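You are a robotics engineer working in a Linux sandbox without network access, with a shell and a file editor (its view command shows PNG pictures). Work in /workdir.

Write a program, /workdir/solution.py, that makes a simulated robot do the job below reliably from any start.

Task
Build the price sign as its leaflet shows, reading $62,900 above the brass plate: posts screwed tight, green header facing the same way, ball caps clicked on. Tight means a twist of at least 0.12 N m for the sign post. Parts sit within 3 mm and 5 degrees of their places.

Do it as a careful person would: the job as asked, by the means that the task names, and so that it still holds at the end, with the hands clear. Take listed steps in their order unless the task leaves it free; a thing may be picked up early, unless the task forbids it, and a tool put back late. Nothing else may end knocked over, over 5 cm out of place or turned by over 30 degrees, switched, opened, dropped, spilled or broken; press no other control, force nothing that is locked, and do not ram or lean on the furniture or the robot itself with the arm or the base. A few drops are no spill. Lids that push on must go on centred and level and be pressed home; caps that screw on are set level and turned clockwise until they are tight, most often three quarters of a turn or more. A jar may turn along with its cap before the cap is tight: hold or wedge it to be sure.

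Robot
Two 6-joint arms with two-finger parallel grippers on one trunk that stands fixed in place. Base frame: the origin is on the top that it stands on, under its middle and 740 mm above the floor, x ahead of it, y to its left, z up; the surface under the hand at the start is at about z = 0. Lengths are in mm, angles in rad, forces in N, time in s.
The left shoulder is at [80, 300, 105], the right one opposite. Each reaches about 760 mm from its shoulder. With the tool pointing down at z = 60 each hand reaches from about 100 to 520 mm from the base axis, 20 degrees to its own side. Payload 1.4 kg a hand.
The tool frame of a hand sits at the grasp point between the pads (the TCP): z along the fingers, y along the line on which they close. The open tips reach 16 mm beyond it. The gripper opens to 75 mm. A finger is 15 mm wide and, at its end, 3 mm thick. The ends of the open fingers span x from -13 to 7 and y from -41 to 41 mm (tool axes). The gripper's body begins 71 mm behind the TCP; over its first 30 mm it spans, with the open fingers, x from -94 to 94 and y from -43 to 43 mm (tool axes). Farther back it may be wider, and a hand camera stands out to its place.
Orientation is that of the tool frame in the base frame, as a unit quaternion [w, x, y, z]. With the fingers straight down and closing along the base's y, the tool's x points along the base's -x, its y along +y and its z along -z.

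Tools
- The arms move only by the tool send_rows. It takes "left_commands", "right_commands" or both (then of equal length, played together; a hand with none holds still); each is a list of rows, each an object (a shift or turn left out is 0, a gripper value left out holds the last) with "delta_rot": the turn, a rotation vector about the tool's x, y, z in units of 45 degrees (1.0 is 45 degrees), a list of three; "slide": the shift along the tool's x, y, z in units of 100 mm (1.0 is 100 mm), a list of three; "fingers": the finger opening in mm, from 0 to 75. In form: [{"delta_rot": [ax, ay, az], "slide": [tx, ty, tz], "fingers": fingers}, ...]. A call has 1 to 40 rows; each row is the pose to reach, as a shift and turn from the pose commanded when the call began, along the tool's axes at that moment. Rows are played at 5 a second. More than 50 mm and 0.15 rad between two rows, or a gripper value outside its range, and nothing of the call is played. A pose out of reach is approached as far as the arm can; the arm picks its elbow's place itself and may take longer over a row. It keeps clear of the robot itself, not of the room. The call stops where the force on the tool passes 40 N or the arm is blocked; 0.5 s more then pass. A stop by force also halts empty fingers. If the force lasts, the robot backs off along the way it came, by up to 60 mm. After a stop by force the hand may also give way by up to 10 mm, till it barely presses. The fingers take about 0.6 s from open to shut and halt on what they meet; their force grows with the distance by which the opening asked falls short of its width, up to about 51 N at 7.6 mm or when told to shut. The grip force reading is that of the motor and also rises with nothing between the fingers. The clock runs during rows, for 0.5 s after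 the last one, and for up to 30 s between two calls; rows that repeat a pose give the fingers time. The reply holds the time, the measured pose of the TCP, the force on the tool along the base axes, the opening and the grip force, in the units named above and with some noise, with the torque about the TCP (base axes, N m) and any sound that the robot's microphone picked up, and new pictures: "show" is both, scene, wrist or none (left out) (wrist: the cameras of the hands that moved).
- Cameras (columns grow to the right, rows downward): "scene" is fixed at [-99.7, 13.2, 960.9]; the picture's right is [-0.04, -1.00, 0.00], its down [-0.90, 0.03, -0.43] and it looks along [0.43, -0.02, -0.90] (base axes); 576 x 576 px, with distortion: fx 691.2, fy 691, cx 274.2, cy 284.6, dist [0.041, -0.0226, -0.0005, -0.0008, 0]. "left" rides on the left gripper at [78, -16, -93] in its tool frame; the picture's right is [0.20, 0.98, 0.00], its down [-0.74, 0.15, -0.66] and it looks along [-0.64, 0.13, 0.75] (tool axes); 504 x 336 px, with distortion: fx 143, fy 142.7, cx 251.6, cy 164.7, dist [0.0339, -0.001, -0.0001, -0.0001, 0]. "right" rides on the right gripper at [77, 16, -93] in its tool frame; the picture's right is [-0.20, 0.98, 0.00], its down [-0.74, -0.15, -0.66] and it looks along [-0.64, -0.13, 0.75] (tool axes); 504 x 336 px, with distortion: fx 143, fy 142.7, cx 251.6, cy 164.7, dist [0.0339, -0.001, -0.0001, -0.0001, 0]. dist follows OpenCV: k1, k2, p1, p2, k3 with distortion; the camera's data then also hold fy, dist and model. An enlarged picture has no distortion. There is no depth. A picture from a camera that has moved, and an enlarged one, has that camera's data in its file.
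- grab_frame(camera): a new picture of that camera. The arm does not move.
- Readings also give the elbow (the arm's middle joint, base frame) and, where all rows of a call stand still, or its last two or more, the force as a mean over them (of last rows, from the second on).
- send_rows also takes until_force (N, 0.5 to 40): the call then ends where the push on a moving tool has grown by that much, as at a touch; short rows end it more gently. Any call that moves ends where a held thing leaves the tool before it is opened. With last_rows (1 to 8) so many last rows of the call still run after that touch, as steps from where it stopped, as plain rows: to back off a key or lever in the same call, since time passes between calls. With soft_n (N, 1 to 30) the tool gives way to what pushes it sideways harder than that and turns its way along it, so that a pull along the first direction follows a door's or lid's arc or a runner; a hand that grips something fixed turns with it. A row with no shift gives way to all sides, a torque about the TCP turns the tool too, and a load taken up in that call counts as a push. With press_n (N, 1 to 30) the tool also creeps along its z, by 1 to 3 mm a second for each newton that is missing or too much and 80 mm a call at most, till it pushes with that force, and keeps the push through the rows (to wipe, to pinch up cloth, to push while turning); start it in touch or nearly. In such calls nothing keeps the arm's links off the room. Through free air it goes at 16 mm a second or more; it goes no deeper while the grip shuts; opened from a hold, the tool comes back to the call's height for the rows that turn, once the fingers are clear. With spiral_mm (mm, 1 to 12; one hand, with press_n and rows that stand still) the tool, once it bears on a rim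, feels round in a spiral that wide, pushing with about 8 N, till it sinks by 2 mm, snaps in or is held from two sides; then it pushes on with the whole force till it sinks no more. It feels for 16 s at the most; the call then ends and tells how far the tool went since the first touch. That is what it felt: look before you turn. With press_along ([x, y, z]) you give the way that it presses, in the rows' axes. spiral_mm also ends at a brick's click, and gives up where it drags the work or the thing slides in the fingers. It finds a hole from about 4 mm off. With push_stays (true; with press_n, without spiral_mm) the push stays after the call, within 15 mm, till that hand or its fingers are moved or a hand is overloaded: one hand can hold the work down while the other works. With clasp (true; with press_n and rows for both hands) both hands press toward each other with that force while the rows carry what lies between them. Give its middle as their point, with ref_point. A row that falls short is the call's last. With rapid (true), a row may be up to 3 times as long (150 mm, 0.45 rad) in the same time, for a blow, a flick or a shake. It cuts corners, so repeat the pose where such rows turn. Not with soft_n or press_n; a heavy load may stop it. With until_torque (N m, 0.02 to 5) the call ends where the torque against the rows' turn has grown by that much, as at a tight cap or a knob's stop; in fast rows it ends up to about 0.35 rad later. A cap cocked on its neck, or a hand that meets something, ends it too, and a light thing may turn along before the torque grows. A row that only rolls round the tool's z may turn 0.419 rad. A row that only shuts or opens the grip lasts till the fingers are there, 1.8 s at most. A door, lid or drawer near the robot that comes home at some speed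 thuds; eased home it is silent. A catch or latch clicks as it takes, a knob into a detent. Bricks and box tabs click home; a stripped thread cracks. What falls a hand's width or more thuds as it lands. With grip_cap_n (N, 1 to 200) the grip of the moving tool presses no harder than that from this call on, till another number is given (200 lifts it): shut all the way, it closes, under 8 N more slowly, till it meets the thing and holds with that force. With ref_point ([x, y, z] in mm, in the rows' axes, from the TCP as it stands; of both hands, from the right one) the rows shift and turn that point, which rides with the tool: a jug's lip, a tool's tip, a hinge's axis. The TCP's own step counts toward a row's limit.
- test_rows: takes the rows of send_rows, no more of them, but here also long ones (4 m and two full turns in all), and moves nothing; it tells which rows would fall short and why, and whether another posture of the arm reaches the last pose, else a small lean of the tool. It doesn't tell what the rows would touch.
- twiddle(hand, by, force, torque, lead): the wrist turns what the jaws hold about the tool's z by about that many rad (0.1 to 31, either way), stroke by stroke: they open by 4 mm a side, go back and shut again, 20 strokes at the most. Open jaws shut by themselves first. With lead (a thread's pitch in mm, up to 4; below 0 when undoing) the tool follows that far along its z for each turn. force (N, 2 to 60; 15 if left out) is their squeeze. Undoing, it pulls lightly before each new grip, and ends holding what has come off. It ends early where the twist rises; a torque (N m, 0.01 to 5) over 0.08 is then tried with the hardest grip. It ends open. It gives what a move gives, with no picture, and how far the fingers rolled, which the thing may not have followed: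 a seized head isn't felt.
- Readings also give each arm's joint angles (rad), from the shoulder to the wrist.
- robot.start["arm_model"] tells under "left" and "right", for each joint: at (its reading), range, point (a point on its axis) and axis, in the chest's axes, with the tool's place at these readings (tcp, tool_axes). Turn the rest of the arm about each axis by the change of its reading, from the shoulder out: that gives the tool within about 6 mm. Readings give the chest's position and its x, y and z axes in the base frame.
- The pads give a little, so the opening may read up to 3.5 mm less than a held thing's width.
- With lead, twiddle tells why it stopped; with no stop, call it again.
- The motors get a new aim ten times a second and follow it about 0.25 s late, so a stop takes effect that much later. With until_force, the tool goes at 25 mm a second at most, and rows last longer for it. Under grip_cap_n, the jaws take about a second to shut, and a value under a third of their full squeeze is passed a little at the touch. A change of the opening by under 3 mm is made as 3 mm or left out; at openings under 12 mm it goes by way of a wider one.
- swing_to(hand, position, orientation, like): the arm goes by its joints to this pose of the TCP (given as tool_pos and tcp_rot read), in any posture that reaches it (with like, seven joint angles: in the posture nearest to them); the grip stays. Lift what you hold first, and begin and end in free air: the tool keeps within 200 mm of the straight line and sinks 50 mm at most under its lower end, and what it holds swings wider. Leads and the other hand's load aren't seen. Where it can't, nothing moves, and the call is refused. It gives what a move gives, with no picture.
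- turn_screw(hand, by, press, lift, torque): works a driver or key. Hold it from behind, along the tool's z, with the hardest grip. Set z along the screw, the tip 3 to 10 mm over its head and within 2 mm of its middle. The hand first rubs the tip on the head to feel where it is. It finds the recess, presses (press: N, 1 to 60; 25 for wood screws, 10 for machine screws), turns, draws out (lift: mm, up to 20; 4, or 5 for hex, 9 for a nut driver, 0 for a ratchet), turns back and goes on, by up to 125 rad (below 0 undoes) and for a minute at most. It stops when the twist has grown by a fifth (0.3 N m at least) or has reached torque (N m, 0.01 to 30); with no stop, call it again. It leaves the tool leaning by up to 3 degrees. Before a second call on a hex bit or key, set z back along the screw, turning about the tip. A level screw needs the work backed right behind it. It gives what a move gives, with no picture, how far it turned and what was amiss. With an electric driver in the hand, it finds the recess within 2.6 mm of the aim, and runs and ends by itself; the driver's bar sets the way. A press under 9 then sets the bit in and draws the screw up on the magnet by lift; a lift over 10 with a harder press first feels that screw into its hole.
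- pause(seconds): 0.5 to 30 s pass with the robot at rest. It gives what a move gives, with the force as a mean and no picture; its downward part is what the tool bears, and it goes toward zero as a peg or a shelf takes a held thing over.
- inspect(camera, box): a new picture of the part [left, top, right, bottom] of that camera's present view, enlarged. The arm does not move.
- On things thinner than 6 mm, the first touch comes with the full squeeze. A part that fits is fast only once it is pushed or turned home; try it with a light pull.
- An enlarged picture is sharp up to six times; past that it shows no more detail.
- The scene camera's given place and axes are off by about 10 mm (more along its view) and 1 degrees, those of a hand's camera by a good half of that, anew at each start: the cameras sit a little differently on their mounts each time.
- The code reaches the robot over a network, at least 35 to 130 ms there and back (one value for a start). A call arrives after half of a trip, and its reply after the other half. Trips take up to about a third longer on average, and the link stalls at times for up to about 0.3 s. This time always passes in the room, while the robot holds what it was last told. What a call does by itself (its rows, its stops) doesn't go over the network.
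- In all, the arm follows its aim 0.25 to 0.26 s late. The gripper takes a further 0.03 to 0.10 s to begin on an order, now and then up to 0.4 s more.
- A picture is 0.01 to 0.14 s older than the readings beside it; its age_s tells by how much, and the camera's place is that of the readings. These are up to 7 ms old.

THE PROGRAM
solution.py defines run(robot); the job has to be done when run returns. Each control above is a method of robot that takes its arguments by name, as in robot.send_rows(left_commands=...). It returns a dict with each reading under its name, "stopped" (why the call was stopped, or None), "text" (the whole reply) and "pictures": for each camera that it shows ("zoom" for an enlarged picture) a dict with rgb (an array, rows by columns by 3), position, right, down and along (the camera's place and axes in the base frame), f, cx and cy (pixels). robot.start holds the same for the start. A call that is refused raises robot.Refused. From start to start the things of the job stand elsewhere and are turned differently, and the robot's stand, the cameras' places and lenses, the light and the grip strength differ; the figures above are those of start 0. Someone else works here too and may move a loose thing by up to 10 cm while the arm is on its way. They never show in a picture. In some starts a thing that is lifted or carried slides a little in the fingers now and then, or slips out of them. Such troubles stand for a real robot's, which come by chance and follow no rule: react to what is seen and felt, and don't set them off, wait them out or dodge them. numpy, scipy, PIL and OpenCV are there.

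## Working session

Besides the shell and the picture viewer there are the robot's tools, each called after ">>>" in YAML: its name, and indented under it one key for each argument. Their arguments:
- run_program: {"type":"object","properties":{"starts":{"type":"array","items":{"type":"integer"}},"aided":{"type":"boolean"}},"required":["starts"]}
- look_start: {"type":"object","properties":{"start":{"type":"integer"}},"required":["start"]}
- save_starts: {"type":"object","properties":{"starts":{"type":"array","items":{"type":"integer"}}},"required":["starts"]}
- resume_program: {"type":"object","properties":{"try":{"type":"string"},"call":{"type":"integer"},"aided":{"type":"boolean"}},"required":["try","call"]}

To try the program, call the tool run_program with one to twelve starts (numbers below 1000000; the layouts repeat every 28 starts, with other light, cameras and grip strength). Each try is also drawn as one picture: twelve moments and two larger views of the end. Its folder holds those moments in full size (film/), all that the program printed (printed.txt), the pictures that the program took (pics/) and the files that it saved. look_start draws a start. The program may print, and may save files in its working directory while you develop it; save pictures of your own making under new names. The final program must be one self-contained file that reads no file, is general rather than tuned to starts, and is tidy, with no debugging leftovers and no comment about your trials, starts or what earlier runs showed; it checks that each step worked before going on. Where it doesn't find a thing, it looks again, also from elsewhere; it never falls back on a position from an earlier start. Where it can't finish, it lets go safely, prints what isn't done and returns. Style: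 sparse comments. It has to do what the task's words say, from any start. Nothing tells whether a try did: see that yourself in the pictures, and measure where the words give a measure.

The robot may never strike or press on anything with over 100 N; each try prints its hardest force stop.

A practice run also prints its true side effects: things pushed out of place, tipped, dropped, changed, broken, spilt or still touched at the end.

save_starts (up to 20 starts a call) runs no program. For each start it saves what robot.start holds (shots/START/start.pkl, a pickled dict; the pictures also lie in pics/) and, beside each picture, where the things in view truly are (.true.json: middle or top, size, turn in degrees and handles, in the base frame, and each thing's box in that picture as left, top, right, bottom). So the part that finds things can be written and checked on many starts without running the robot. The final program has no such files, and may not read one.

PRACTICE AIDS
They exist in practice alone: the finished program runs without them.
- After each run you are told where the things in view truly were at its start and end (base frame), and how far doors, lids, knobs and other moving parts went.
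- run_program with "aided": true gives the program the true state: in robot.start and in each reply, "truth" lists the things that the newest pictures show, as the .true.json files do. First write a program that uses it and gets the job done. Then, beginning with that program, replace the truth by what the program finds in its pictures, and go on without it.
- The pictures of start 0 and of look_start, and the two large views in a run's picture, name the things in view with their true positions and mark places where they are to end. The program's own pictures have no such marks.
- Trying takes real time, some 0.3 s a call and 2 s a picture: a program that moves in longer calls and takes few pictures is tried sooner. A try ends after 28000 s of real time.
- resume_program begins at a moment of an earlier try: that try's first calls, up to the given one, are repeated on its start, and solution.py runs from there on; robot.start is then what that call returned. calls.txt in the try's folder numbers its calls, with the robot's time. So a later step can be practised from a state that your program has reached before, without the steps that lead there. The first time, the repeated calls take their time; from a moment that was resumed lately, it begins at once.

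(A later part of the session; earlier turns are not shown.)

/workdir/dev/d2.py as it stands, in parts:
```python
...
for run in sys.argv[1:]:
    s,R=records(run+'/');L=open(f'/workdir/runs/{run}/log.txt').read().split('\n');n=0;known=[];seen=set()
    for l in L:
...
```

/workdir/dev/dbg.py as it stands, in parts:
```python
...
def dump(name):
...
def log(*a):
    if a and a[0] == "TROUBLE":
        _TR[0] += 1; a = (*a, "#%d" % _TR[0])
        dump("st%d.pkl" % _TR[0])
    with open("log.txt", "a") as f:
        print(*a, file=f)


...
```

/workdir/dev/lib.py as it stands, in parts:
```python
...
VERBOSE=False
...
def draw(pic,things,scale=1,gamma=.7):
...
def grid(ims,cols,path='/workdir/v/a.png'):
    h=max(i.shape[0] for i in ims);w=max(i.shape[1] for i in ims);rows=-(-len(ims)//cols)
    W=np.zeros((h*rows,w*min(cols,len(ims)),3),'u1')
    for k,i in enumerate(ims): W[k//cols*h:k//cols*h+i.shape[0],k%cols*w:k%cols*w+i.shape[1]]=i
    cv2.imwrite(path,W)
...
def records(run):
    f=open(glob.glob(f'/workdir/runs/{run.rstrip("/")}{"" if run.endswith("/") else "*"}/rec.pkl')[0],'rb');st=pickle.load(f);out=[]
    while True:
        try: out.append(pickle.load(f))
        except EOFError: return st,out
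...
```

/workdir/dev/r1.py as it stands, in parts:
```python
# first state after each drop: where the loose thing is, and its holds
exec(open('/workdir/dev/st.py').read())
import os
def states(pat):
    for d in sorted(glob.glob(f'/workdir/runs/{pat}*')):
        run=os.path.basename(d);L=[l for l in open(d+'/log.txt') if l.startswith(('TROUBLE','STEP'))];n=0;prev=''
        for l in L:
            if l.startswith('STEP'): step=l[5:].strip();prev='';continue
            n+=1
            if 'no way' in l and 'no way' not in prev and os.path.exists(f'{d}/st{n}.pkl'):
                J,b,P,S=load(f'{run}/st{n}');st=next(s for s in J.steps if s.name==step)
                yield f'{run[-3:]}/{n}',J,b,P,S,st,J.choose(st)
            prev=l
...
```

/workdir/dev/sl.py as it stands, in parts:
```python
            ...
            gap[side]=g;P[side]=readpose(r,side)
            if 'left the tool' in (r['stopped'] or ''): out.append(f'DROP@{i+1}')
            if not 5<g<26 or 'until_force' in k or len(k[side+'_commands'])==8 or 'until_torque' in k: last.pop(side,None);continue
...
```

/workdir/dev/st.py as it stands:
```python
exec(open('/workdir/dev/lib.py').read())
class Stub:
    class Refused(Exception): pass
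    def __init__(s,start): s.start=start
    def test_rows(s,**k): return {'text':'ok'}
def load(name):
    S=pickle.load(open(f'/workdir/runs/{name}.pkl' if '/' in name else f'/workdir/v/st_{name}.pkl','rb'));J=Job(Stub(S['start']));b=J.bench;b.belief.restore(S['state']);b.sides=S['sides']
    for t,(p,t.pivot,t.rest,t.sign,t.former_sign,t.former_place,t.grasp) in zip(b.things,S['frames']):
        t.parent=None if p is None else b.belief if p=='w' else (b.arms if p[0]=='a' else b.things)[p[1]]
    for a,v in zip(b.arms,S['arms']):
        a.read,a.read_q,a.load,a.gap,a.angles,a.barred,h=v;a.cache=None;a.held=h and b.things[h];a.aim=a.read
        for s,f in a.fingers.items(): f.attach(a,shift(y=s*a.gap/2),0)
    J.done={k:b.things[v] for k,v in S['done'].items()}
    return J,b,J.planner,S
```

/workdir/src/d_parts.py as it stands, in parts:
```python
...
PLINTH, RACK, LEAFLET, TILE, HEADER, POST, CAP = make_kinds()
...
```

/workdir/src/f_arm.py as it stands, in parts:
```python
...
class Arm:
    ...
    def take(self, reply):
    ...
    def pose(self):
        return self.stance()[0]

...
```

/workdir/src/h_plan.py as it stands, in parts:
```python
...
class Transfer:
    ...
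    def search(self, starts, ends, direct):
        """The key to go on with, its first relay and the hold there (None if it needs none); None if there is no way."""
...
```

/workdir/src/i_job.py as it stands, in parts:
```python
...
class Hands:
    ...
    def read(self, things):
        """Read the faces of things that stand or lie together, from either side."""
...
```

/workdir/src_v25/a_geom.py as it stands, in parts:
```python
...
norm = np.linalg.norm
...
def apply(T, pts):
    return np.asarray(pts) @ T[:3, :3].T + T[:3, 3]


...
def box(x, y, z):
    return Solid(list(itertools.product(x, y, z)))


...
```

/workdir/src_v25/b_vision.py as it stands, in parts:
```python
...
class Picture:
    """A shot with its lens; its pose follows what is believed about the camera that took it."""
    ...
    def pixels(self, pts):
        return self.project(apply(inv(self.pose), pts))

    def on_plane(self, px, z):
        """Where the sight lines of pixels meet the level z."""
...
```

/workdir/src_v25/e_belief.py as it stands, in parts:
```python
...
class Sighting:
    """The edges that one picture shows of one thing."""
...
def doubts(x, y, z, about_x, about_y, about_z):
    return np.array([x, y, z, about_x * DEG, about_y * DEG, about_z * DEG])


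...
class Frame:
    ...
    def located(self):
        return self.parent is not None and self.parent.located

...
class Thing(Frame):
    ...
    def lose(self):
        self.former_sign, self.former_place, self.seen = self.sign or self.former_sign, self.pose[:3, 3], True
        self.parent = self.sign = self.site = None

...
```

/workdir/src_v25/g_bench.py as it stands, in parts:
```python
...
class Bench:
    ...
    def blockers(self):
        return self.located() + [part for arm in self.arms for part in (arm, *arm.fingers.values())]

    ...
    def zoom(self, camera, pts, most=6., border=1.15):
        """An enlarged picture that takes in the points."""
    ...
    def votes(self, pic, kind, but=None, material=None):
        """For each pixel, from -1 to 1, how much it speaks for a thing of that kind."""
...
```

```bash
cd /workdir && cat dev/dbg.py | head -120; cat dev/d5.py; ls runs/025_start150 | grep -v "^s[0-9]" | head -30; ls runs/025_start150/pics | wc -l
```

```text
import pickle, time, traceback
np.set_printoptions(precision=2, suppress=True, linewidth=200)
_LOG = []
_N = [0]


_JOB, _REC, _TR = [], [], [0]
_init = Hands.__init__
def _keep(self, robot):
    _init(self, robot); _JOB.append(self)
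Hands.__init__ = _keep


def dump(name):
    J = _JOB[-1]; b = J.bench
    nm = lambda p: None if p is None else 'w' if p is b.belief else ('a', b.arms.index(p)) if p in b.arms else ('t', b.things.index(p))
    S = dict(start=b.robot.start, state=b.belief.state(), sides=b.sides, i=_REC and _REC[-1].n, truth=_REC and _REC[-1].truth,
             done={k: b.things.index(v) for k, v in J.done.items()},
             frames=[(nm(t.parent), t.pivot, t.rest, t.sign, t.former_sign, t.former_place, t.grasp) for t in b.things],
             arms=[(a.read, a.read_q, a.load, a.gap, a.angles, a.barred, a.held and b.things.index(a.held)) for a in b.arms])
    pickle.dump(S, open(name, "wb"))


def log(*a):
    if a and a[0] == "TROUBLE":
        _TR[0] += 1; a = (*a, "#%d" % _TR[0])
        dump("st%d.pkl" % _TR[0])
    with open("log.txt", "a") as f:
        print(*a, file=f)


def snap(pictures, things, bench):
    for pic in pictures:
        im = (255 * (np.clip(pic.rgb, 0, 255) / 255) ** .7).astype('u1')[..., ::-1].copy()
        C = inv(pic.pose)
        for t in things:
            T = C @ t.pose
            for m, p, _, o in t.shape.contours(inv(T)[:3, 3], 2.):
                q = apply(T, p); q = q[q[:, 2] > 5]
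                u = pic.project(q).round().astype(int)
                u = u[(u >= 0).all(1) & (u[:, 0] < im.shape[1]) & (u[:, 1] < im.shape[0])]; im[u[:, 1], u[:, 0]] = (255, 255, 0)
        cv2.putText(im, str(_N[0]), (3, 16), 0, .55, (0, 255, 255), 2)
        cv2.imwrite("s%03d.jpg" % _N[0], im, [cv2.IMWRITE_JPEG_QUALITY, 92]); log("  snap", _N[0], pic.camera.name); _N[0] += 1


class Recorder:
    def __init__(self, robot):
        self.robot, self.start, self.Refused, self.n = robot, robot.start, robot.Refused, 0
        self.truth = None; _REC.append(self)
        self.file = open("rec.pkl", "wb"); pickle.dump(robot.start, self.file)

    def __getattr__(self, name):
        def call(**kw):
            self.n += 1
            try:
                r = getattr(self.robot, name)(**kw)
            except self.robot.Refused as e:
                pickle.dump((name, kw, str(e)), self.file); log("REFUSED", name, e); raise
            pickle.dump((name, kw, r), self.file); self.file.flush(); self.truth = r.get("truth") or self.truth
            if name not in ("inspect", "grab_frame"):
                text = r["text"]
                extra = [l for l in text.split("\n") if not l.startswith(("left_", "right_", "clock", "chest"))]
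                log("   #%d" % self.n, name, " ".join(extra)[:400])
            return r
        return call
src=open('/workdir/dev/d4.py').read().split("if __name__")[0];exec(src)
log=lambda *a:None
seen=set()
for run in sys.argv[1:]:
    for J,c,pic in cases(run):
        b=J.bench;P=J.planner;miss=[t for t in b.things if t.parent is None];tr=c['wide'].get('truth') or []
        odd=[t for t in tr if 'tile' in t['name'] and (t['tilt']>8 or abs(t['centre'][2]-41)>5) and not any(x.located and norm(apply(x.pose,x.shape.centre)-t['centre'])<9 for x in b.tiles)]
        b.search(pic)
        print(run[-3:],c['call'],c['cam'],'miss',len(miss),'TRUE',[(t['centre'],t['tilt']) for t in odd],flush=True)
        for t in miss:
            if t.located:
                cen=apply(t.pose,t.shape.centre);d=min([norm(cen-o['centre']) for o in odd],default=99)
                key=(run,tuple((cen/20).round()))
                msg=''
                if key not in seen:
                    seen.add(key);t0=time.time()
                    for a in b.arms: a.read_q=a.rest;a.load=a.loads(a.rest);a.cache=None
                    H=P.holds(t,t.pose,0,askew=True);site=J.steps[2].site
                    plan=P.onward(t,site,prices(H))
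                    msg=f"holds {sorted((a.name[0],k,round(h.cost)) for (a,k),h in H.items())[:8]} plan {plan and (round(plan[0]),plan[1][0].name,plan[1][1],plan[2] is site, plan[2].anchor is b.rack,plan[2].rel[2,:3].round(1))} {time.time()-t0:.0f}s"
                print('   FOUND',cen.round(),t.pose[2,:3].round(1),'off',round(d,1),t.sign,msg,flush=True)
calls.txt
film
film.png
log.txt
pics
printed.txt
rec.pkl
solution.py
st1.pkl
st10.pkl
st11.pkl
st12.pkl
st13.pkl
st14.pkl
st15.pkl
st16.pkl
st17.pkl
st18.pkl
st19.pkl
st2.pkl
st20.pkl
st21.pkl
st22.pkl
st23.pkl
st24.pkl
st3.pkl
st4.pkl
st5.pkl
st6.pkl
st7.pkl
792
```

```bash
cd /workdir && cat dev/d4.py dev/lib.py; for r in runs/025*; do echo "== $r"; grep -E "^(TROUBLE|STEP|FAILED)" $r/log.txt | awk '/^STEP/{s=$0;next} {print s": "$0}' | grep -E "header" | cut -c1-100; done; sed -n 89,135p src/a_geom.py
```

```text
exec(open('/workdir/dev/lib.py').read())
class Stub:
    def __init__(s,start): s.start=start
    def test_rows(s,**k): return {'text':'ok'}
    def inspect(s,camera,box):
        w=s.case['wide']['pictures'][camera];box=np.array(box,float);mid=(box[:2]+box[2:])/2
        P=Picture(w,s.cams[camera]);ray=P.on_plane(mid,20);best=None
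        for z in s.case['zooms']:
            Q=Picture(z,s.cams[camera]);px=Q.pixels(ray);d=norm((px-Q.size/2)/Q.size)
            if d<.22 and (best is None or d<best[0]) and Q.f[0]>1.8*P.f[0]*(2 if camera=='scene' else .6): best=d,z
        if best: return {'pictures':{'zoom':best[1]}}
        k=P.size[0]/(box[2]-box[0]);M=np.array([[k,0,-box[0]*k+(k-1)/2],[0,k,-box[1]*k+(k-1)/2]]);z=dict(w);s.made=True
        z['rgb']=cv2.warpAffine(w['rgb'],M,tuple(int(v) for v in P.size),flags=cv2.INTER_CUBIC)
        z['f']=w['f']*k;z['fy']=w.get('fy',w['f'])*k;z['cx']=(w['cx']-box[0])*k;z['cy']=(w['cy']-box[1])*k
        return {'pictures':{'zoom':z}}
def cases(run):
    start,C=pickle.load(open(f'/workdir/v/drops_{run}.pkl','rb'));R=Stub(start);J=Job(R);b=J.bench
    par={'w':b.belief,None:None,'plinth':b.plinth,'rack':b.rack,'left':b.arms[0],'right':b.arms[1]}
    R.cams={'scene':b.scene,'left':b.arms[0].camera,'right':b.arms[1].camera}
    for c in C:
        b.belief.restore(c['state']);b.sides=c['sides'];R.case=c;R.made=False
        for t,(p,pv,rest,*o) in zip(b.things,c['frames']):
            t.parent,t.pivot,t.rest=par[p],pv,rest;t.sign,t.former_sign,t.former_place=o
            if t.kind is TILE and p=='w' and t.pose[0,3]>500: t.parent=None
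        for a,v in zip(b.arms,c['arms']):
            a.read,a.read_q,a.load,a.gap,a.angles=v;a.cache=None;a.held=None;a.aim=a.read
            for s,f in a.fingers.items(): f.attach(a,shift(y=s*a.gap/2),0)
        yield J,c,Picture(c['wide']['pictures'][c['cam']],R.cams[c['cam']])
if __name__=='__main__':
  ims=[]
  for run in sys.argv[1:]:
    for J,c,pic in cases(run):
        b=J.bench;miss=[t for t in b.things if t.parent is None];tr=c['wide'].get('truth') or []
        odd=[t for t in tr if 'tile' in t['name'] and (t['tilt']>8 or abs(t['centre'][2]-41)>5) and not any(x.located and norm(apply(x.pose,x.shape.centre)-t['centre'])<9 for x in b.tiles)]
        print(run[-3:],c['call'],c['cam'],'miss',len(miss),'TRUE',[(t['centre'],t['tilt']) for t in odd])
        log=lambda *a:print('     ',*a) if a[0]=='small' else None
        t0=time.time();b.search(pic)
        for t in miss:
            if t.located:
                cen=apply(t.pose,t.shape.centre);d=min([norm(cen-o['centre']) for o in odd],default=99);print('   FOUND',cen.round(),'off',round(d,1),t.sign,'made'*b.robot.made,round(time.time()-t0))
import pickle,json,sys,glob,time
for f in sorted(glob.glob('/workdir/src/[a-y]_*.py')): exec(compile(open(f).read(),f,'exec'))
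np.set_printoptions(precision=2,suppress=True,linewidth=170)
VERBOSE=False
def log(*a):
    if VERBOSE: print(*a)
def snap(*a,**k): pass
def draw(pic,things,scale=1,gamma=.7):
    im=(255*(np.clip(pic.rgb,0,255)/255)**gamma).astype('u1')[...,::-1].copy()
    im=cv2.resize(im,None,fx=scale,fy=scale,interpolation=cv2.INTER_CUBIC)
    C=inv(pic.pose)
    for t in things:
        T=C@t.pose
        for m,p,_,o in t.shape.contours(inv(T)[:3,3],1.5):
            q=apply(T,p);q=q[q[:,2]>5]
            u=((pic.project(q)+.5)*scale-.5).round().astype(int)
            u=u[(u>=0).all(1)&(u[:,0]<im.shape[1])&(u[:,1]<im.shape[0])];im[u[:,1],u[:,0]]=(255,255,0)
    return im
def grid(ims,cols,path='/workdir/v/a.png'):
    h=max(i.shape[0] for i in ims);w=max(i.shape[1] for i in ims);rows=-(-len(ims)//cols)
    W=np.zeros((h*rows,w*min(cols,len(ims)),3),'u1')
    for k,i in enumerate(ims): W[k//cols*h:k//cols*h+i.shape[0],k%cols*w:k%cols*w+i.shape[1]]=i
    cv2.imwrite(path,W)
def truth(s):
    out=[]
    for c in ('scene','left','right'):
        for t in json.load(open(f'/workdir/shots/{s}/pics/000_{c}.true.json'))['things']:
            if not any(t['name']==o['name'] and t['centre']==o['centre'] for o in out): out.append(t)
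    return out
def records(run):
    f=open(glob.glob(f'/workdir/runs/{run.rstrip("/")}{"" if run.endswith("/") else "*"}/rec.pkl')[0],'rb');st=pickle.load(f);out=[]
    while True:
        try: out.append(pickle.load(f))
        except EOFError: return st,out
def readpose(r,side): return pose(Rotation.from_quat(np.roll(r[side+'_tcp_rot'],-1)).as_matrix(),r[side+'_tool_pos'])
== runs/025_start142
STEP header: TROUBLE the left arm was stopped: forced drop
STEP header: TROUBLE the header is not where it was
STEP header: TROUBLE the fingers did not close on the header
STEP header: TROUBLE the fingers did not close on the header
STEP header: FAILED
== runs/025_start145
STEP header: TROUBLE the left arm was stopped: forced drop
STEP header: TROUBLE the part was not found
STEP header: TROUBLE the part was not found
STEP header: TROUBLE the part was not found
STEP header: FAILED
== runs/025_start150
== runs/025_start153
== runs/025_start157
== runs/025_start163
class Solid:
    """A convex body with its faces and edges."""

    def __init__(self, pts):
        self.pts = pts = np.asarray(pts, float)
        hull = ConvexHull(pts)
        self.planes = hull.equations[np.unique(hull.equations.round(4) + 0., axis=0, return_index=True)[1]]
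        edges = []
        for i, (corners, others) in enumerate(zip(hull.simplices, hull.neighbors)):
            for k, j in enumerate(others):
                n, m = hull.equations[i, :3], hull.equations[j, :3]
                if i < j and n @ m < 0.99999:
                    edges.append([*pts[np.delete(corners, k)], n, m])
        self.edges = np.array(edges)
        crate = np.c_[np.r_[np.eye(3), -np.eye(3)], np.r_[-pts.max(0), pts.min(0)]]
        self.bounds = crate if len(self.planes) > 10 else np.unique(np.r_[crate, self.planes].round(4) + 0., axis=0)

    def outline(self, eye, step):
        """Points on the silhouette seen from eye, with their tangents and outward directions."""
        a, b, n, m = self.edges.transpose(1, 0, 2)
        rim = (((eye - a) * n).sum(1) > 0) != (((eye - a) * m).sum(1) > 0)
        return sample_edges(a[rim], b[rim], (n + m)[rim], step)

    def hides(self, eye, pts, reach=0.995):
        """Whether the sight line from eye to each point passes through this body."""
        height = self.planes[:, :3] @ eye + self.planes[:, 3]
        rate = (pts - eye) @ self.planes[:, :3].T
        rate[np.abs(rate) < 1e-9] = 1e-9
        t = -height / rate
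        enter = np.where(rate < 0, t, 0).max(1)
        return enter < np.minimum(np.where(rate > 0, t, np.inf).min(1), reach)

    def distance(self, pts):
        """A lower bound on the distance of points from this body."""
        return np.max(self.bounds[:, :3] @ pts.T + self.bounds[:, 3:], 0)

    def heights(self, T, pts):
        """How high this body, placed at T, rises over points; 0 beside it and where it spans them high up."""
        planes = self.bounds @ inv(T)
        upward = planes[:, 2] > -1e-6
        z = -(pts[..., :2] @ planes[:, :2].T + planes[:, 3]) / np.where(upward, planes[:, 2] + 2e-6, planes[:, 2])
        high, low = z[..., upward].min(-1), z[..., ~upward].max(-1)
        return np.where(low < np.minimum(high, 40), high, 0)


def sample_edges(a, b, outward, step):
    count = np.maximum(1, np.round(norm(b - a, axis=1) / step)).astype(int)
```

```bash
cd /workdir && cat > dev/d6.py <<'EOF'
# finder test from the states dumped at each forced drop
exec(open('/workdir/dev/st.py').read())
import os
class Cam(Stub):
    def inspect(s,camera,box):
        w=s.wide;box=np.array(box,float);mid=(box[:2]+box[2:])/2
        P=Picture(w,s.cam);ray=P.on_plane(mid,20);best=None;want=P.f[0]*P.size[0]/(box[2]-box[0])
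        for z in s.zooms:
            Q=Picture(z,s.cam);px=Q.pixels(ray);d=norm((px-Q.size/2)/Q.size)
            if d<.2 and (best is None or d<best[0]) and .6<Q.f[0]/want<1.25: best=d,z
        if best: return {'pictures':{'zoom':best[1]}}
        k=P.size[0]/(box[2]-box[0]);M=np.array([[k,0,-box[0]*k+(k-1)/2],[0,k,-box[1]*k+(k-1)/2]]);z=dict(w);s.made=True
        z['rgb']=cv2.warpAffine(w['rgb'],M,tuple(int(v) for v in P.size),flags=cv2.INTER_CUBIC)
        z['f']=w['f']*k;z['fy']=w.get('fy',w['f'])*k;z['cx']=(w['cx']-box[0])*k;z['cy']=(w['cy']-box[1])*k
        return {'pictures':{'zoom':z}}
def extract(run):
    st,recs=records(run+'/');L=[l for l in open(f'/workdir/runs/{run}/log.txt') if l.startswith('TROUBLE')];out=[]
    for n,l in enumerate(L,1):
        f=f'/workdir/runs/{run}/st{n}.pkl'
        if not os.path.exists(f) or not('forced' in l or 'slipped' in l or 'left the tool' in l): continue
        i=pickle.load(open(f,'rb'))['i']
        j=next((j for j in range(i,len(recs)) if recs[j][0]=='grab_frame' and recs[j][1]['camera']=='scene'),None)
        if j is None: continue
        zs=[]
        for r in recs[j+1:]:
            if r[0]!='inspect' or r[1]['camera']!='scene': break
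            zs.append(r[2]['pictures']['zoom'])
        out.append((n,recs[j][2],zs))
    pickle.dump(out,open(f'/workdir/v/d6_{run}.pkl','wb'))
def cases(pat):
    for d in sorted(glob.glob(f'/workdir/runs/{pat}*')):
        run=os.path.basename(d)
        if not os.path.exists(f'/workdir/v/d6_{run}.pkl'): extract(run)
        for n,reply,zs in pickle.load(open(f'/workdir/v/d6_{run}.pkl','rb')):
            J,b,P,S=load(f'{run}/st{n}');R=Cam(S['start']);b.robot=R;R.wide=reply['pictures']['scene'];R.zooms=zs;R.cam=b.scene;R.made=False
            lost=[a.held for a in b.arms if a.held]
            for t in lost: t.lose()
            for a in b.arms: a.held=None;a.take(reply)
            if lost: yield f'{run[-3:]}/{n}',J,b,lost[0],Picture(R.wide,b.scene),reply.get('truth') or []
def truly(b,t,tr):
    others=[apply(x.pose,x.shape.centre) for x in b.located() if x is not t and x.kind is t.kind]
    return [o for o in tr if t.name in o['name'] and all(norm(c-o['centre'])>12 for c in others)]
if __name__=='__main__':
    ims=[];VERBOSE=len(sys.argv)>3
    if VERBOSE: log=lambda *a:print('     ',*a) if a[0] in('small','large') else None
    for name,J,b,t,pic,tr in cases(sys.argv[1]):
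        if not re.search(sys.argv[2],name+t.name): continue
        miss=[x for x in b.things if x.parent is None];odd=truly(b,t,tr);t0=time.time();b.search(pic)
        print(name,t.name,'TRUE',[(o['centre'],o['tilt']) for o in odd],end=' ')
        for x in miss:
            if x.located:
                c=apply(x.pose,x.shape.centre);print('FOUND',c.round(),x.pose[2,:3].round(2),'off',round(min([norm(c-o['centre']) for o in odd],default=99),1),x.sign,end=' ')
        print('made'*b.robot.made,round(time.time()-t0),flush=True)
        if odd:
            z=b.zoom(b.scene,np.array(odd[0]['centre'])+(t.shape.radius+20)*np.r_[np.eye(3),-np.eye(3)]);im=draw(z,[x for x in miss if x.located])
            im=cv2.resize(im,(300,300) if t.kind is not HEADER else (576,576),interpolation=cv2.INTER_AREA);cv2.putText(im,name,(3,16),0,.55,(0,255,255),2);ims.append(im)
    grid(ims,6 if ims[0].shape[0]==300 else 3)
EOF
export OMP_NUM_THREADS=1 OPENBLAS_NUM_THREADS=1; timeout 560 python3 dev/d6.py 025 . 2>&1 | cut -c1-200
```

```text
Traceback (most recent call last):
  File "/workdir/dev/d6.py", line 46, in <module>
    for name,J,b,t,pic,tr in cases(sys.argv[1]):
                             ~~~~~^^^^^^^^^^^^^
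  File "/workdir/dev/d6.py", line 38, in cases
    for a in b.arms: a.held=None;a.take(reply)
                                 ~~~~~~^^^^^^^
  File "/workdir/src/f_arm.py", line 36, in take
    self.gap, self.force, self.moment = float(reading("finger_gap")), reading("wrist_force"), reading("moment")
                                              ~~~~~~~^^^^^^^^^^^^^^
  File "/workdir/src/f_arm.py", line 34, in reading
    return np.array(reply[f"{self.name}_{key}"], float)
                    ~~~~~^^^^^^^^^^^^^^^^^^^^^^
KeyError: 'left_finger_gap'
```

```bash
cd /workdir && rm v/d6_*; python3 - <<'EOF'
s=open('dev/d6.py').read()
s=s.replace("out.append((n,recs[j][2],zs))","out.append((n,{**next(r[2] for r in recs[j::-1] if r[0]=='send_rows'),**recs[j][2]},zs))")
open('dev/d6.py','w').write(s)
EOF
export OMP_NUM_THREADS=1 OPENBLAS_NUM_THREADS=1; timeout 560 python3 dev/d6.py 025 . 2>&1 | cut -c1-200
```

```text
142/1 tile TRUE [([302.0, -18.0, 5.0], 90)] FOUND [300. -16.   4.] [0. 1. 0.] off 3.3 None  1
142/5 tile TRUE [([317.0, 140.0, 21.0], 90)]  4
142/6 tile TRUE [([309.0, 26.0, 18.0], 92)] FOUND [303.  28.  16.] [-0.14 -0.99 -0.08] off 7.1 0  1
142/10 header TRUE [([451.0, 26.0, 11.0], 100)] FOUND [419.  30.  40.] [0. 0. 1.] off 43.2 heading  0
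145/1 tile TRUE [([226.0, -259.0, 21.0], 90)] FOUND [ 220. -261.   21.] [-1.  0. -0.] off 5.8 6  1
145/2 tile TRUE [([286.0, 211.0, 5.0], 90)] FOUND [282. 214.   4.] [ 0. -1. -0.] off 5.2 9  1
145/3 tile TRUE [([217.0, -273.0, 21.0], 90)]  1
145/4 header TRUE [([484.0, 15.0, 23.0], 79)]  0
150/1 tile TRUE [([195.0, 660.0, 221.0], 23)] made 2
150/2 tile TRUE [([328.0, 9.0, 14.0], 73)] FOUND [327.  10.  14.] [-0.05 -0.96  0.28] off 1.3 $  1
150/3 tile TRUE [([122.0, -136.0, 5.0], 90)]  1
150/4 tile TRUE [([308.0, -141.0, 13.0], 90)] FOUND [ 306. -140.   12.] [ 0.36 -0.93  0.02] off 2.1 6  1
150/5 tile TRUE [([274.0, 40.0, 47.0], 90)] FOUND [284.  41.  21.] [1. 0. 0.] off 27.7 2  1
150/9 tile TRUE [([310.0, -3.0, 5.0], 90), ([249.0, 39.0, 31.0], 90)] FOUND [249.  41.  30.] [-0.  1. -0.] off 2.0 None  1
150/11 tile TRUE [([310.0, -3.0, 5.0], 90), ([149.0, -117.0, 5.0], 90)] FOUND [ 151. -118.    4.] [-0.  1. -0.] off 2.2 None  1
150/13 tile TRUE [([193.0, -20.0, 5.0], 90)] FOUND [195. -18.   4.] [0. 1. 0.] off 3.0 None  1
150/21 post TRUE [([420.0, -318.0, 11.0], 90)] FOUND [ 421. -316.   11.] [-1.  0.  0.] off 2.6 None  1
157/1 tile TRUE [([477.0, -103.0, 18.0], 114)] FOUND [ 481. -105.    4.] [ 0. -1. -0.] off 14.6 6  1
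157/5 tile TRUE [([189.0, 666.0, 223.0], 25), ([477.0, -103.0, 18.0], 114)] made 3
157/6 tile TRUE [([348.0, 28.0, 21.0], 90), ([477.0, -103.0, 18.0], 114)] FOUND [349.  28.  20.] [ 0. -1.  0.] off 1.7 2  1
157/8 post TRUE [([335.0, 244.0, 20.0], 78)]  2
163/1 tile TRUE [([287.0, -3.0, 5.0], 90)] FOUND [283.   1.   4.] [ 0. -1. -0.] off 5.9 $  1
```

View /workdir/v/a.png

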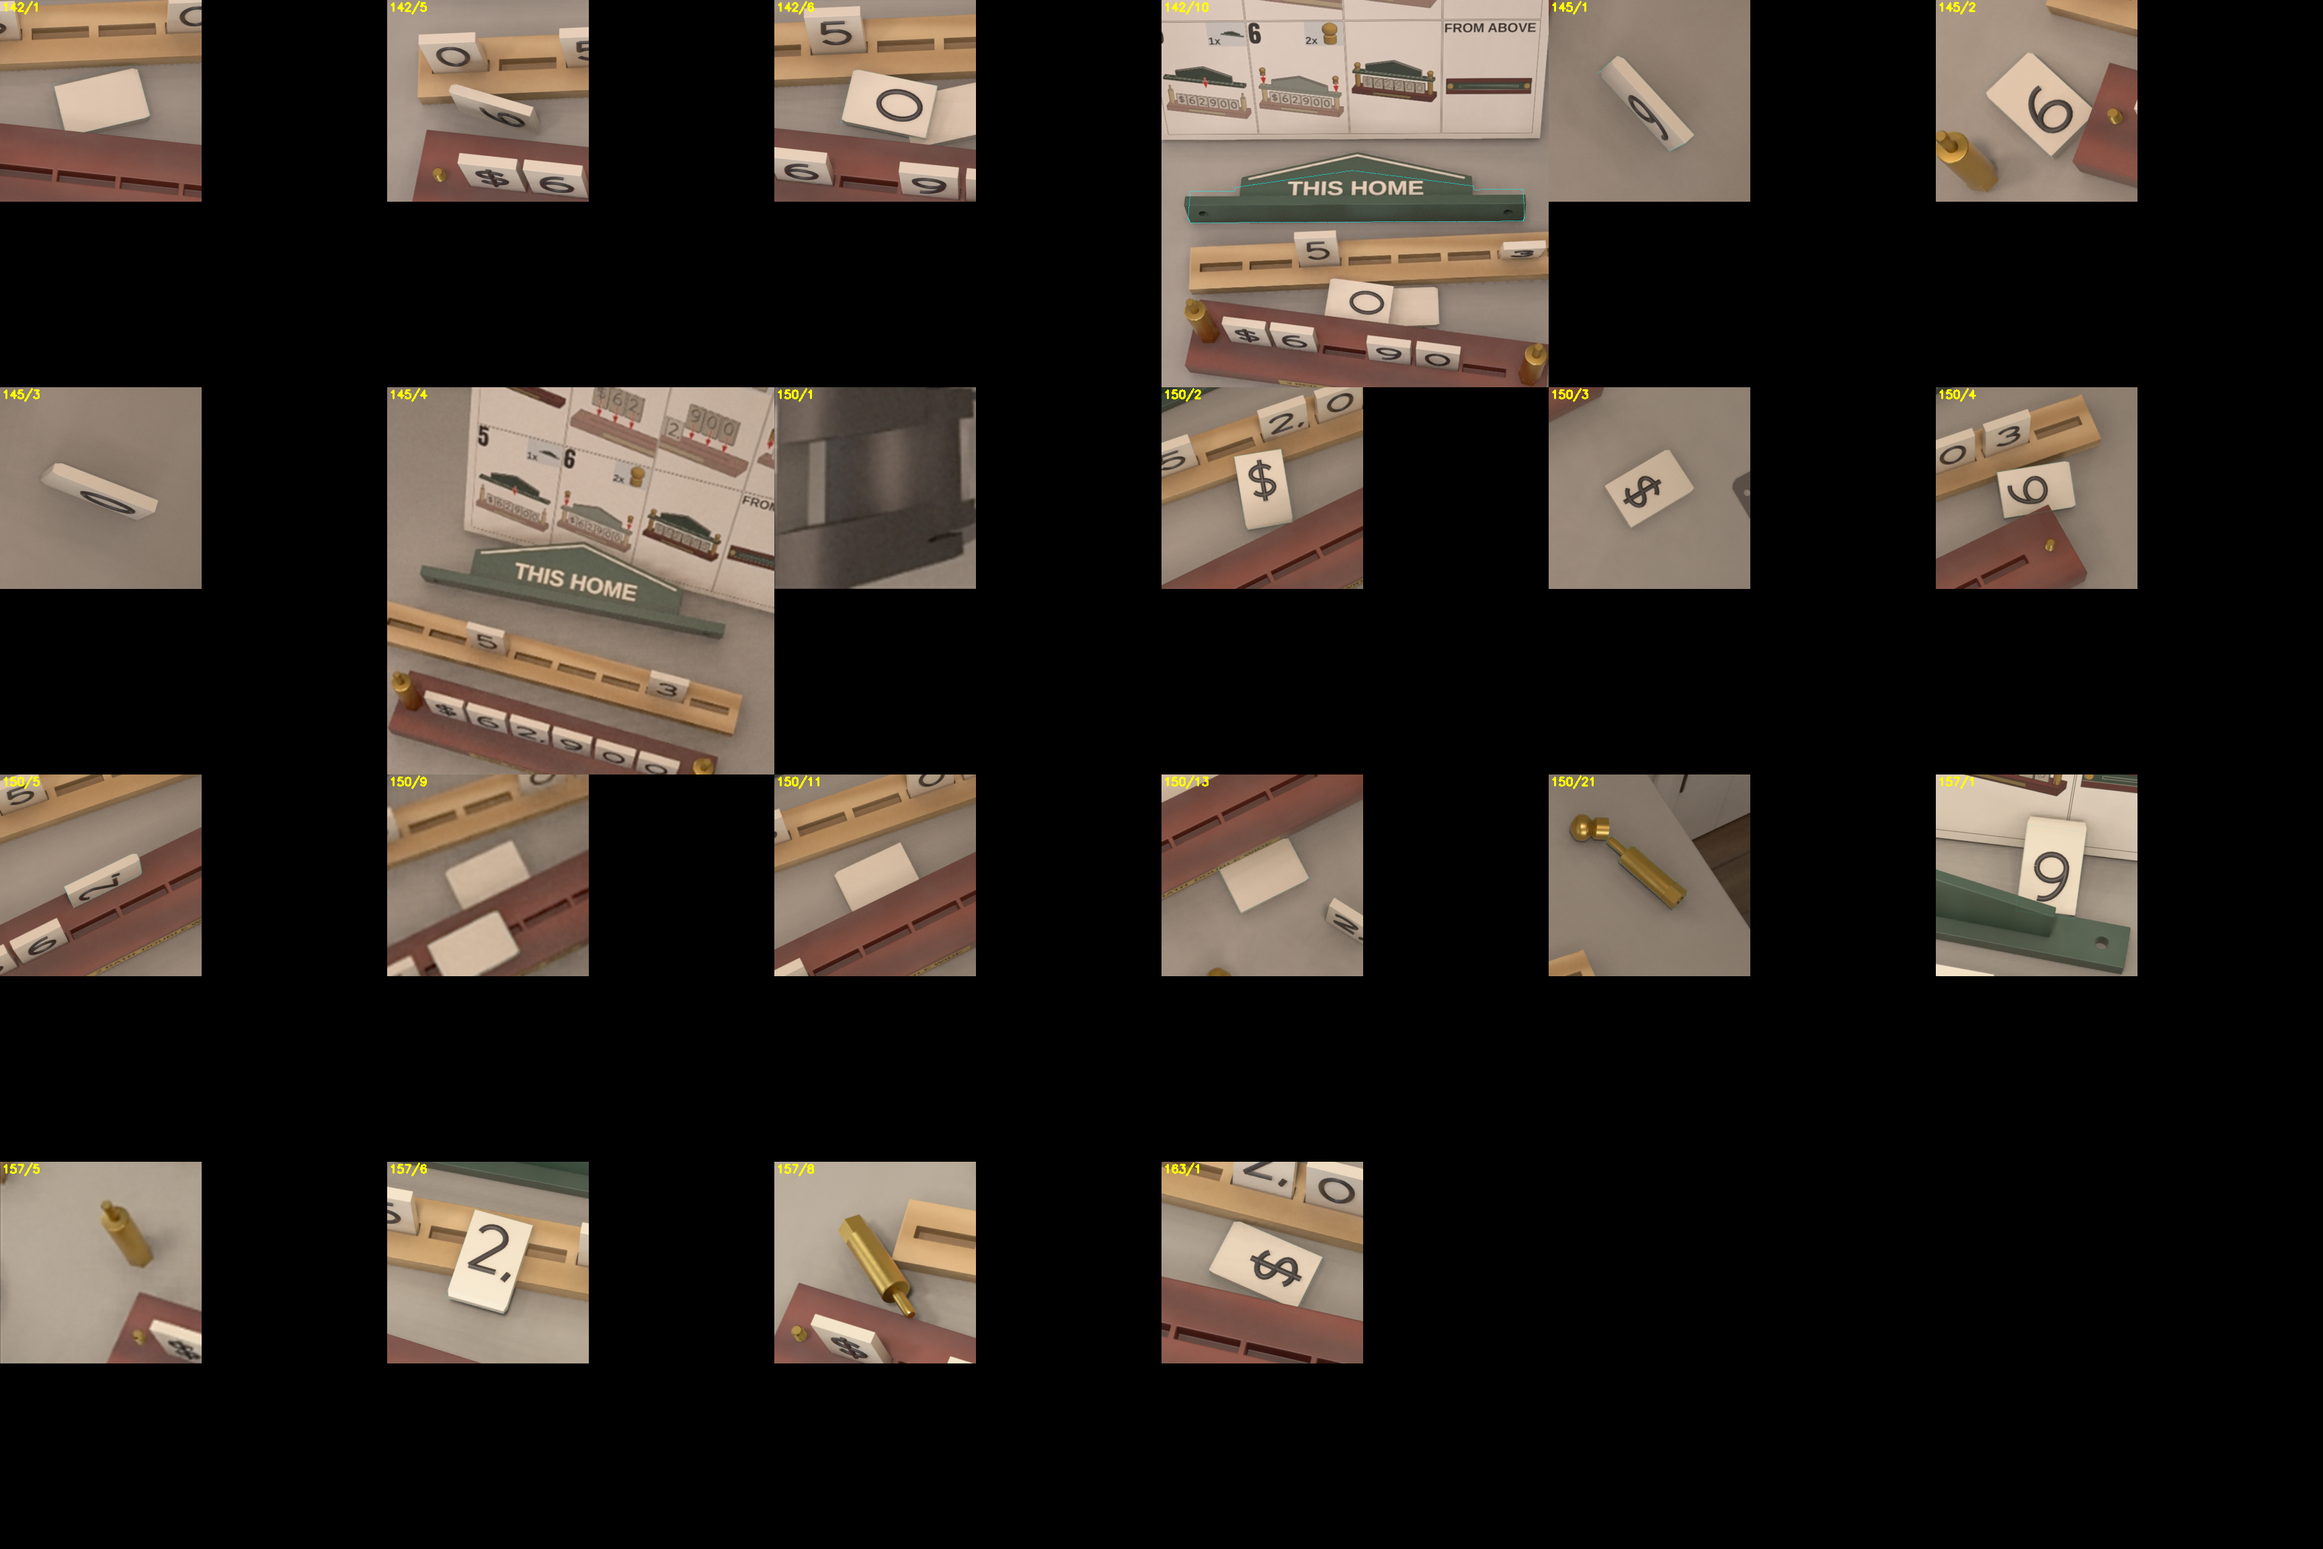

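```bash
cd /workdir && export OMP_NUM_THREADS=1 OPENBLAS_NUM_THREADS=1; timeout 560 python3 dev/d6.py 025 "142/5|145/3|150/3|157/8|145/4|142/10" v 2>&1 | cut -c1-150 | head -60; sed -n 1,50p src/b_vision.py; sed -n 215,290p src/b_vision.py
```

```text
      small tile 2939 0.16 0.44 [304. 148.  33.] [0. 0. 1.] True
      small tile 1561 0.1 0.01 [371. 214.  28.] [ 0.01  0.64 -0.77] True
      small tile 4523 0.23 0.65 [310. 143.  21.] [-1.  0.  0.] True
      small tile 8717 0.33 0.0 [329. 372.  33.] [0. 0. 1.] True
      small tile 12644 0.33 0.0 [342. 380.   4.] [0. 1. 0.] True
      small tile 9075 0.33 0.0 [336. 376.  21.] [-1.  0.  0.] True
      small tile 8760 0.33 0.0 [331. 376.  33.] [0. 0. 1.] True
      small tile 12617 0.33 0.0 [342. 381.   4.] [0. 1. 0.] True
      small tile 9109 0.33 0.0 [336. 379.  21.] [-1.  0.  0.] True
      small tile 8643 0.33 0.0 [327. 372.  33.] [0. 0. 1.] True
      small tile 12602 0.33 0.0 [341. 380.   4.] [0. 1. 0.] True
      small tile 8953 0.33 0.0 [333. 377.  21.] [-1.  0.  0.] True
142/5 tile TRUE [([317.0, 140.0, 21.0], 90)]  4
      large header 3414 0.59 [422.  30.   0.] 89
142/10 header TRUE [([451.0, 26.0, 11.0], 100)] FOUND [419.  30.  40.] [0. 0. 1.] off 43.2 heading  0
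      small tile 8524 0.38 0.26 [ 217. -267.   33.] [0. 0. 1.] True
      small tile 7095 0.12 0.29 [ 235. -281.    4.] [0. 1. 0.] True
      small tile 12397 0.51 0.28 [ 218. -278.   21.] [-1.  0.  0.] True
145/3 tile TRUE [([217.0, -273.0, 21.0], 90)]  1
      large header 92 0.01 [468.  18.   0.] 93
145/4 header TRUE [([484.0, 15.0, 23.0], 79)]  0
      small tile 10567 0.84 0.26 [ 118. -149.   33.] [0. 0. 1.] True
      small tile 21539 0.68 0.49 [ 121. -138.    4.] [0. 1. 0.] True
      small tile 8648 0.7 0.17 [ 130. -135.   21.] [-1.  0.  0.] True
150/3 tile TRUE [([122.0, -136.0, 5.0], 90)]  1
      small post 26013 0.9 0.15 [359. 213.  26.] [-0.93  0.38 -0.02] True
157/8 post TRUE [([335.0, 244.0, 20.0], 78)]  1


# ---------------------------------------------------------------- pictures

def chroma(rgb):
    level = np.log(rgb + 4.)
    return level[..., 0] - level[..., 1], level[..., 1] - level[..., 2]


def ramp(x, low, high):
    return np.clip((x - low) / (high - low), 0, 1)


def table_colour(rgb):
    """The colour of the commonest chroma among the pixels of middling brightness."""
    rgb = cv2.blur(rgb.astype(np.float32), (5, 5))
    level = rgb.mean(-1)
    rgb = rgb[(level > 0.55 * np.percentile(level, 80)) & (level < 235)]
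    uv = np.stack(chroma(rgb), 1)
    near = np.ones(len(uv), bool)
    for radius in (0.12, 0.08, 0.05):
        off = norm(uv - np.median(uv[near], 0), axis=1)
        near = off <= max(radius, off.min())
    u, v = np.median(uv[near], 0)
    return (np.median(rgb[near, 1]) + 4) * np.exp([u, 0, -v]) - 4


def likeness(material, rgb, table):
    """How well colours fit a material, from 0 to 1, judged against the colour of the grey table."""
    u, v = (a - b for a, b in zip(chroma(rgb), chroma(table)))
    level = rgb.mean(-1)
    if material == "red":
        return ramp(u - 0.7 * np.maximum(v, 0), 0.06, 0.20)
    if material == "green":
        return ramp(0.5 * np.minimum(v, 0.15) - u, 0.11, 0.24)
    if material == "brass":
        return ramp(v - 0.3 * np.maximum(u - 0.3, 0), 0.11, 0.28)
    if material == "bright brass":
        return ramp(v, 0.40, 0.65)
    if material == "plate":
        return ramp(v, 0.28, 0.50) * (1 - likeness("red", rgb, table))
    if material == "wood":
        return ramp(v, 0.08, 0.20) * ramp(u, 0.0, 0.08) * ramp(v - 0.7 * u, -0.05, 0.03)
    if material == "dark":
        return ramp(-level, -115, -80) * ramp(-np.abs(u), -0.25, -0.15) * ramp(-v, -0.2, -0.08)
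    grey = ramp(-np.abs(u), -0.22, -0.12) * ramp(-v, -0.24, -0.12)
    return grey * (ramp(level / table.mean(), 1.15, 1.35) if material == "paper" else ramp(level, 35, 60))


def camera_pose(shot):
def pixel_rates(pic, T, p, normal):
    """How fast the points p of a shape at T (camera frame) move along the normals under a twist of the shape."""
    q = apply(T, p)
    px = pic.project(q)
    rate = np.stack([((pic.project(q + 0.01 * axis) - px) * normal).sum(1) / 0.01 for axis in T[:3, :3].T], 1)
    return np.c_[rate, np.cross(p, rate)]


def find_edges(pic, T, shape, doubt, hidden):
    """Match the outline of a shape at T (camera frame), whose twist has the covariance doubt, to edges.

    Returns, for each match, the shape's point and tangent, the edge's pixel and normal, the pixels searched
    and the least scatter to expect; and how many points were sought.
    """
    eye = inv(T)[:3, 3]
    width = 2 if pic.f[0] < 250 else 3
    step = np.clip(5 * norm(eye - shape.centre) / pic.f[0], shape.radius / 60, 6)
    found, sought = [np.zeros((0, 12))], 0
    for material, p, tangent, out in shape.contours(eye, step):
        q = apply(T, p)
        keep = (q[:, 2] > 15) & pic.inside(pic.project(q), 2 * width)
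        if keep.any():
            keep[keep] = ~hidden(p[keep]) & ~hidden(p[keep] + 2 * out[keep] + (material == "rim") * 0.5 * Z)
        p, q, tangent, out = p[keep], q[keep], tangent[keep], out[keep]
        px = pic.project(q)
        along = unit(pic.project(q + 0.1 * tangent @ T[:3, :3].T) - px)
        normal = along[:, ::-1] * (1, -1)
        normal *= np.sign(((pic.project(q + 0.1 * out @ T[:3, :3].T) - px) * normal).sum(1))[:, None]
        rates = pixel_rates(pic, T, p, normal)
        spread = np.sqrt(((rates @ doubt) * rates).sum(1))
        scale = norm(rates[:, :3], axis=1)
        scatter = np.maximum(0.5, 0.15 * scale)
        reach = np.minimum(3 * spread + np.maximum(3, 4 * scatter), 90)
        keep = (spread < 2 * scale) & (scale > 1) if material == "rim" else np.ones(len(p), bool)
        if not keep.any():
            continue
        p, tangent, px, along, normal, reach, scatter = (a[keep] for a in (p, tangent, px, along, normal, reach, scatter))
        where, seen = strongest_edges(pic, material, px, along, normal, reach, width)
        found.append(np.c_[p, tangent, px + where[:, None] * normal, normal, reach, scatter][seen])
        sought += len(p)
    return np.split(np.vstack(found), [3, 6, 8, 10, 11], axis=1), sought


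def strongest_edges(pic, material, px, along, normal, reach, width):
    """How far along each normal the material ends, and whether such an edge was seen."""
    span = int(reach.max()) + 2 * width + 1
    offsets = np.arange(-span, span + 1)
    line = px[:, None] + offsets[None, :, None] * normal[:, None]
    profile = np.mean([pic.colours(line + s * along[:, None]) for s in (-1.5, 0, 1.5)], 0)
    smooth = cv2.blur(profile, (width, 1), anchor=(0, 0))
    mid = np.arange(2 * width, len(offsets) - 2 * width)
    inner, outer = smooth[:, mid - 2 * width + 1], smooth[:, mid + width]
    slope = norm(profile[:, mid + 1] - profile[:, mid - 1], axis=-1)
    if material == "rim":
        gate = ramp(np.log((inner[..., 0] + 4) / (outer[..., 0] + 4)), 0.05, 0.2)
    elif material == "white":
        gate = pic.likeness(material, inner) * ramp(norm(inner - outer, axis=-1), 5, 15)
    elif material == "dark":
        gate = pic.likeness(material, inner) * ramp(outer.mean(-1) / (inner.mean(-1) + 4), 1.1, 1.4)
    else:
        inside, outside = (np.maximum(pic.likeness(material, rgb), (material == "red") * pic.likeness("plate", rgb))
                           for rgb in (inner, outer))
        gate = ramp(inside - outside, 0.2, 0.6)
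    if material == "brass":
        brighter = pic.likeness("bright brass", inner) - pic.likeness("bright brass", outer)
        gate = np.maximum(gate, 0.6 * outside * ramp(brighter, 0.5, 0.9))
    if material == "green":
        greener = ramp(chroma(outer)[0] - chroma(inner)[0], 0.01, 0.06)
        gate = np.maximum(gate, 0.7 * greener * ramp(outer.mean(-1) / (inner.mean(-1) + 4), 1.1, 1.4))
    peak = np.zeros(slope.shape, bool)
    peak[:, 1:-1] = (slope[:, 1:-1] >= slope[:, :-2]) & (slope[:, 1:-1] > slope[:, 2:])
    far = np.abs(offsets[mid]) / reach[:, None]
    score = peak * gate * np.sqrt(slope) * (1 - 0.5 * far ** 2) * (far <= 1) * pic.inside(line[:, mid], width)
    best = np.clip(score.argmax(1), 1, len(mid) - 2)
    a, b, c = (slope[np.arange(len(px)), best + d] for d in (-1, 0, 1))
    return offsets[mid][best] + 0.5 * (a - c) / np.minimum(a - 2 * b + c, -1e-6), score.max(1) > 1.2
```

```bash
cd /workdir && cat > dev/d7.py <<'EOF'
exec(open('/workdir/dev/d6.py').read().split("if __name__")[0])
ims=[]
def snap(pics,things,b):
    for p in pics:
        if getattr(things[0],'kind',0) is KIND and norm(apply(things[0].pose,things[0].shape.centre)-odd[0]['centre'])<60:
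            im=draw(p,things);v=b.votes(p,KIND,things[0]);im[...,2][v>0]=255
            for t in things:
                s=Sighting(p,t,[(x,x.pose) for x in b.blockers()],.03,doubts(1,1,1,1,1,1),0)
                for u in s.px.round().astype(int): cv2.circle(im,tuple(u),2,(0,255,0),-1)
            ims.append(cv2.resize(im,(400,400),interpolation=cv2.INTER_AREA))
for name,J,b,t,pic,tr in cases(sys.argv[1]):
    if not re.search(sys.argv[2],name+t.name): continue
    odd=truly(b,t,tr);KIND=t.kind;b.search(pic)
grid(ims[:12],4)
EOF
timeout 560 python3 dev/d7.py 025 "142/5|145/3|150/3|157/8" 2>&1 | tail -3
```

```text
(no output)
```

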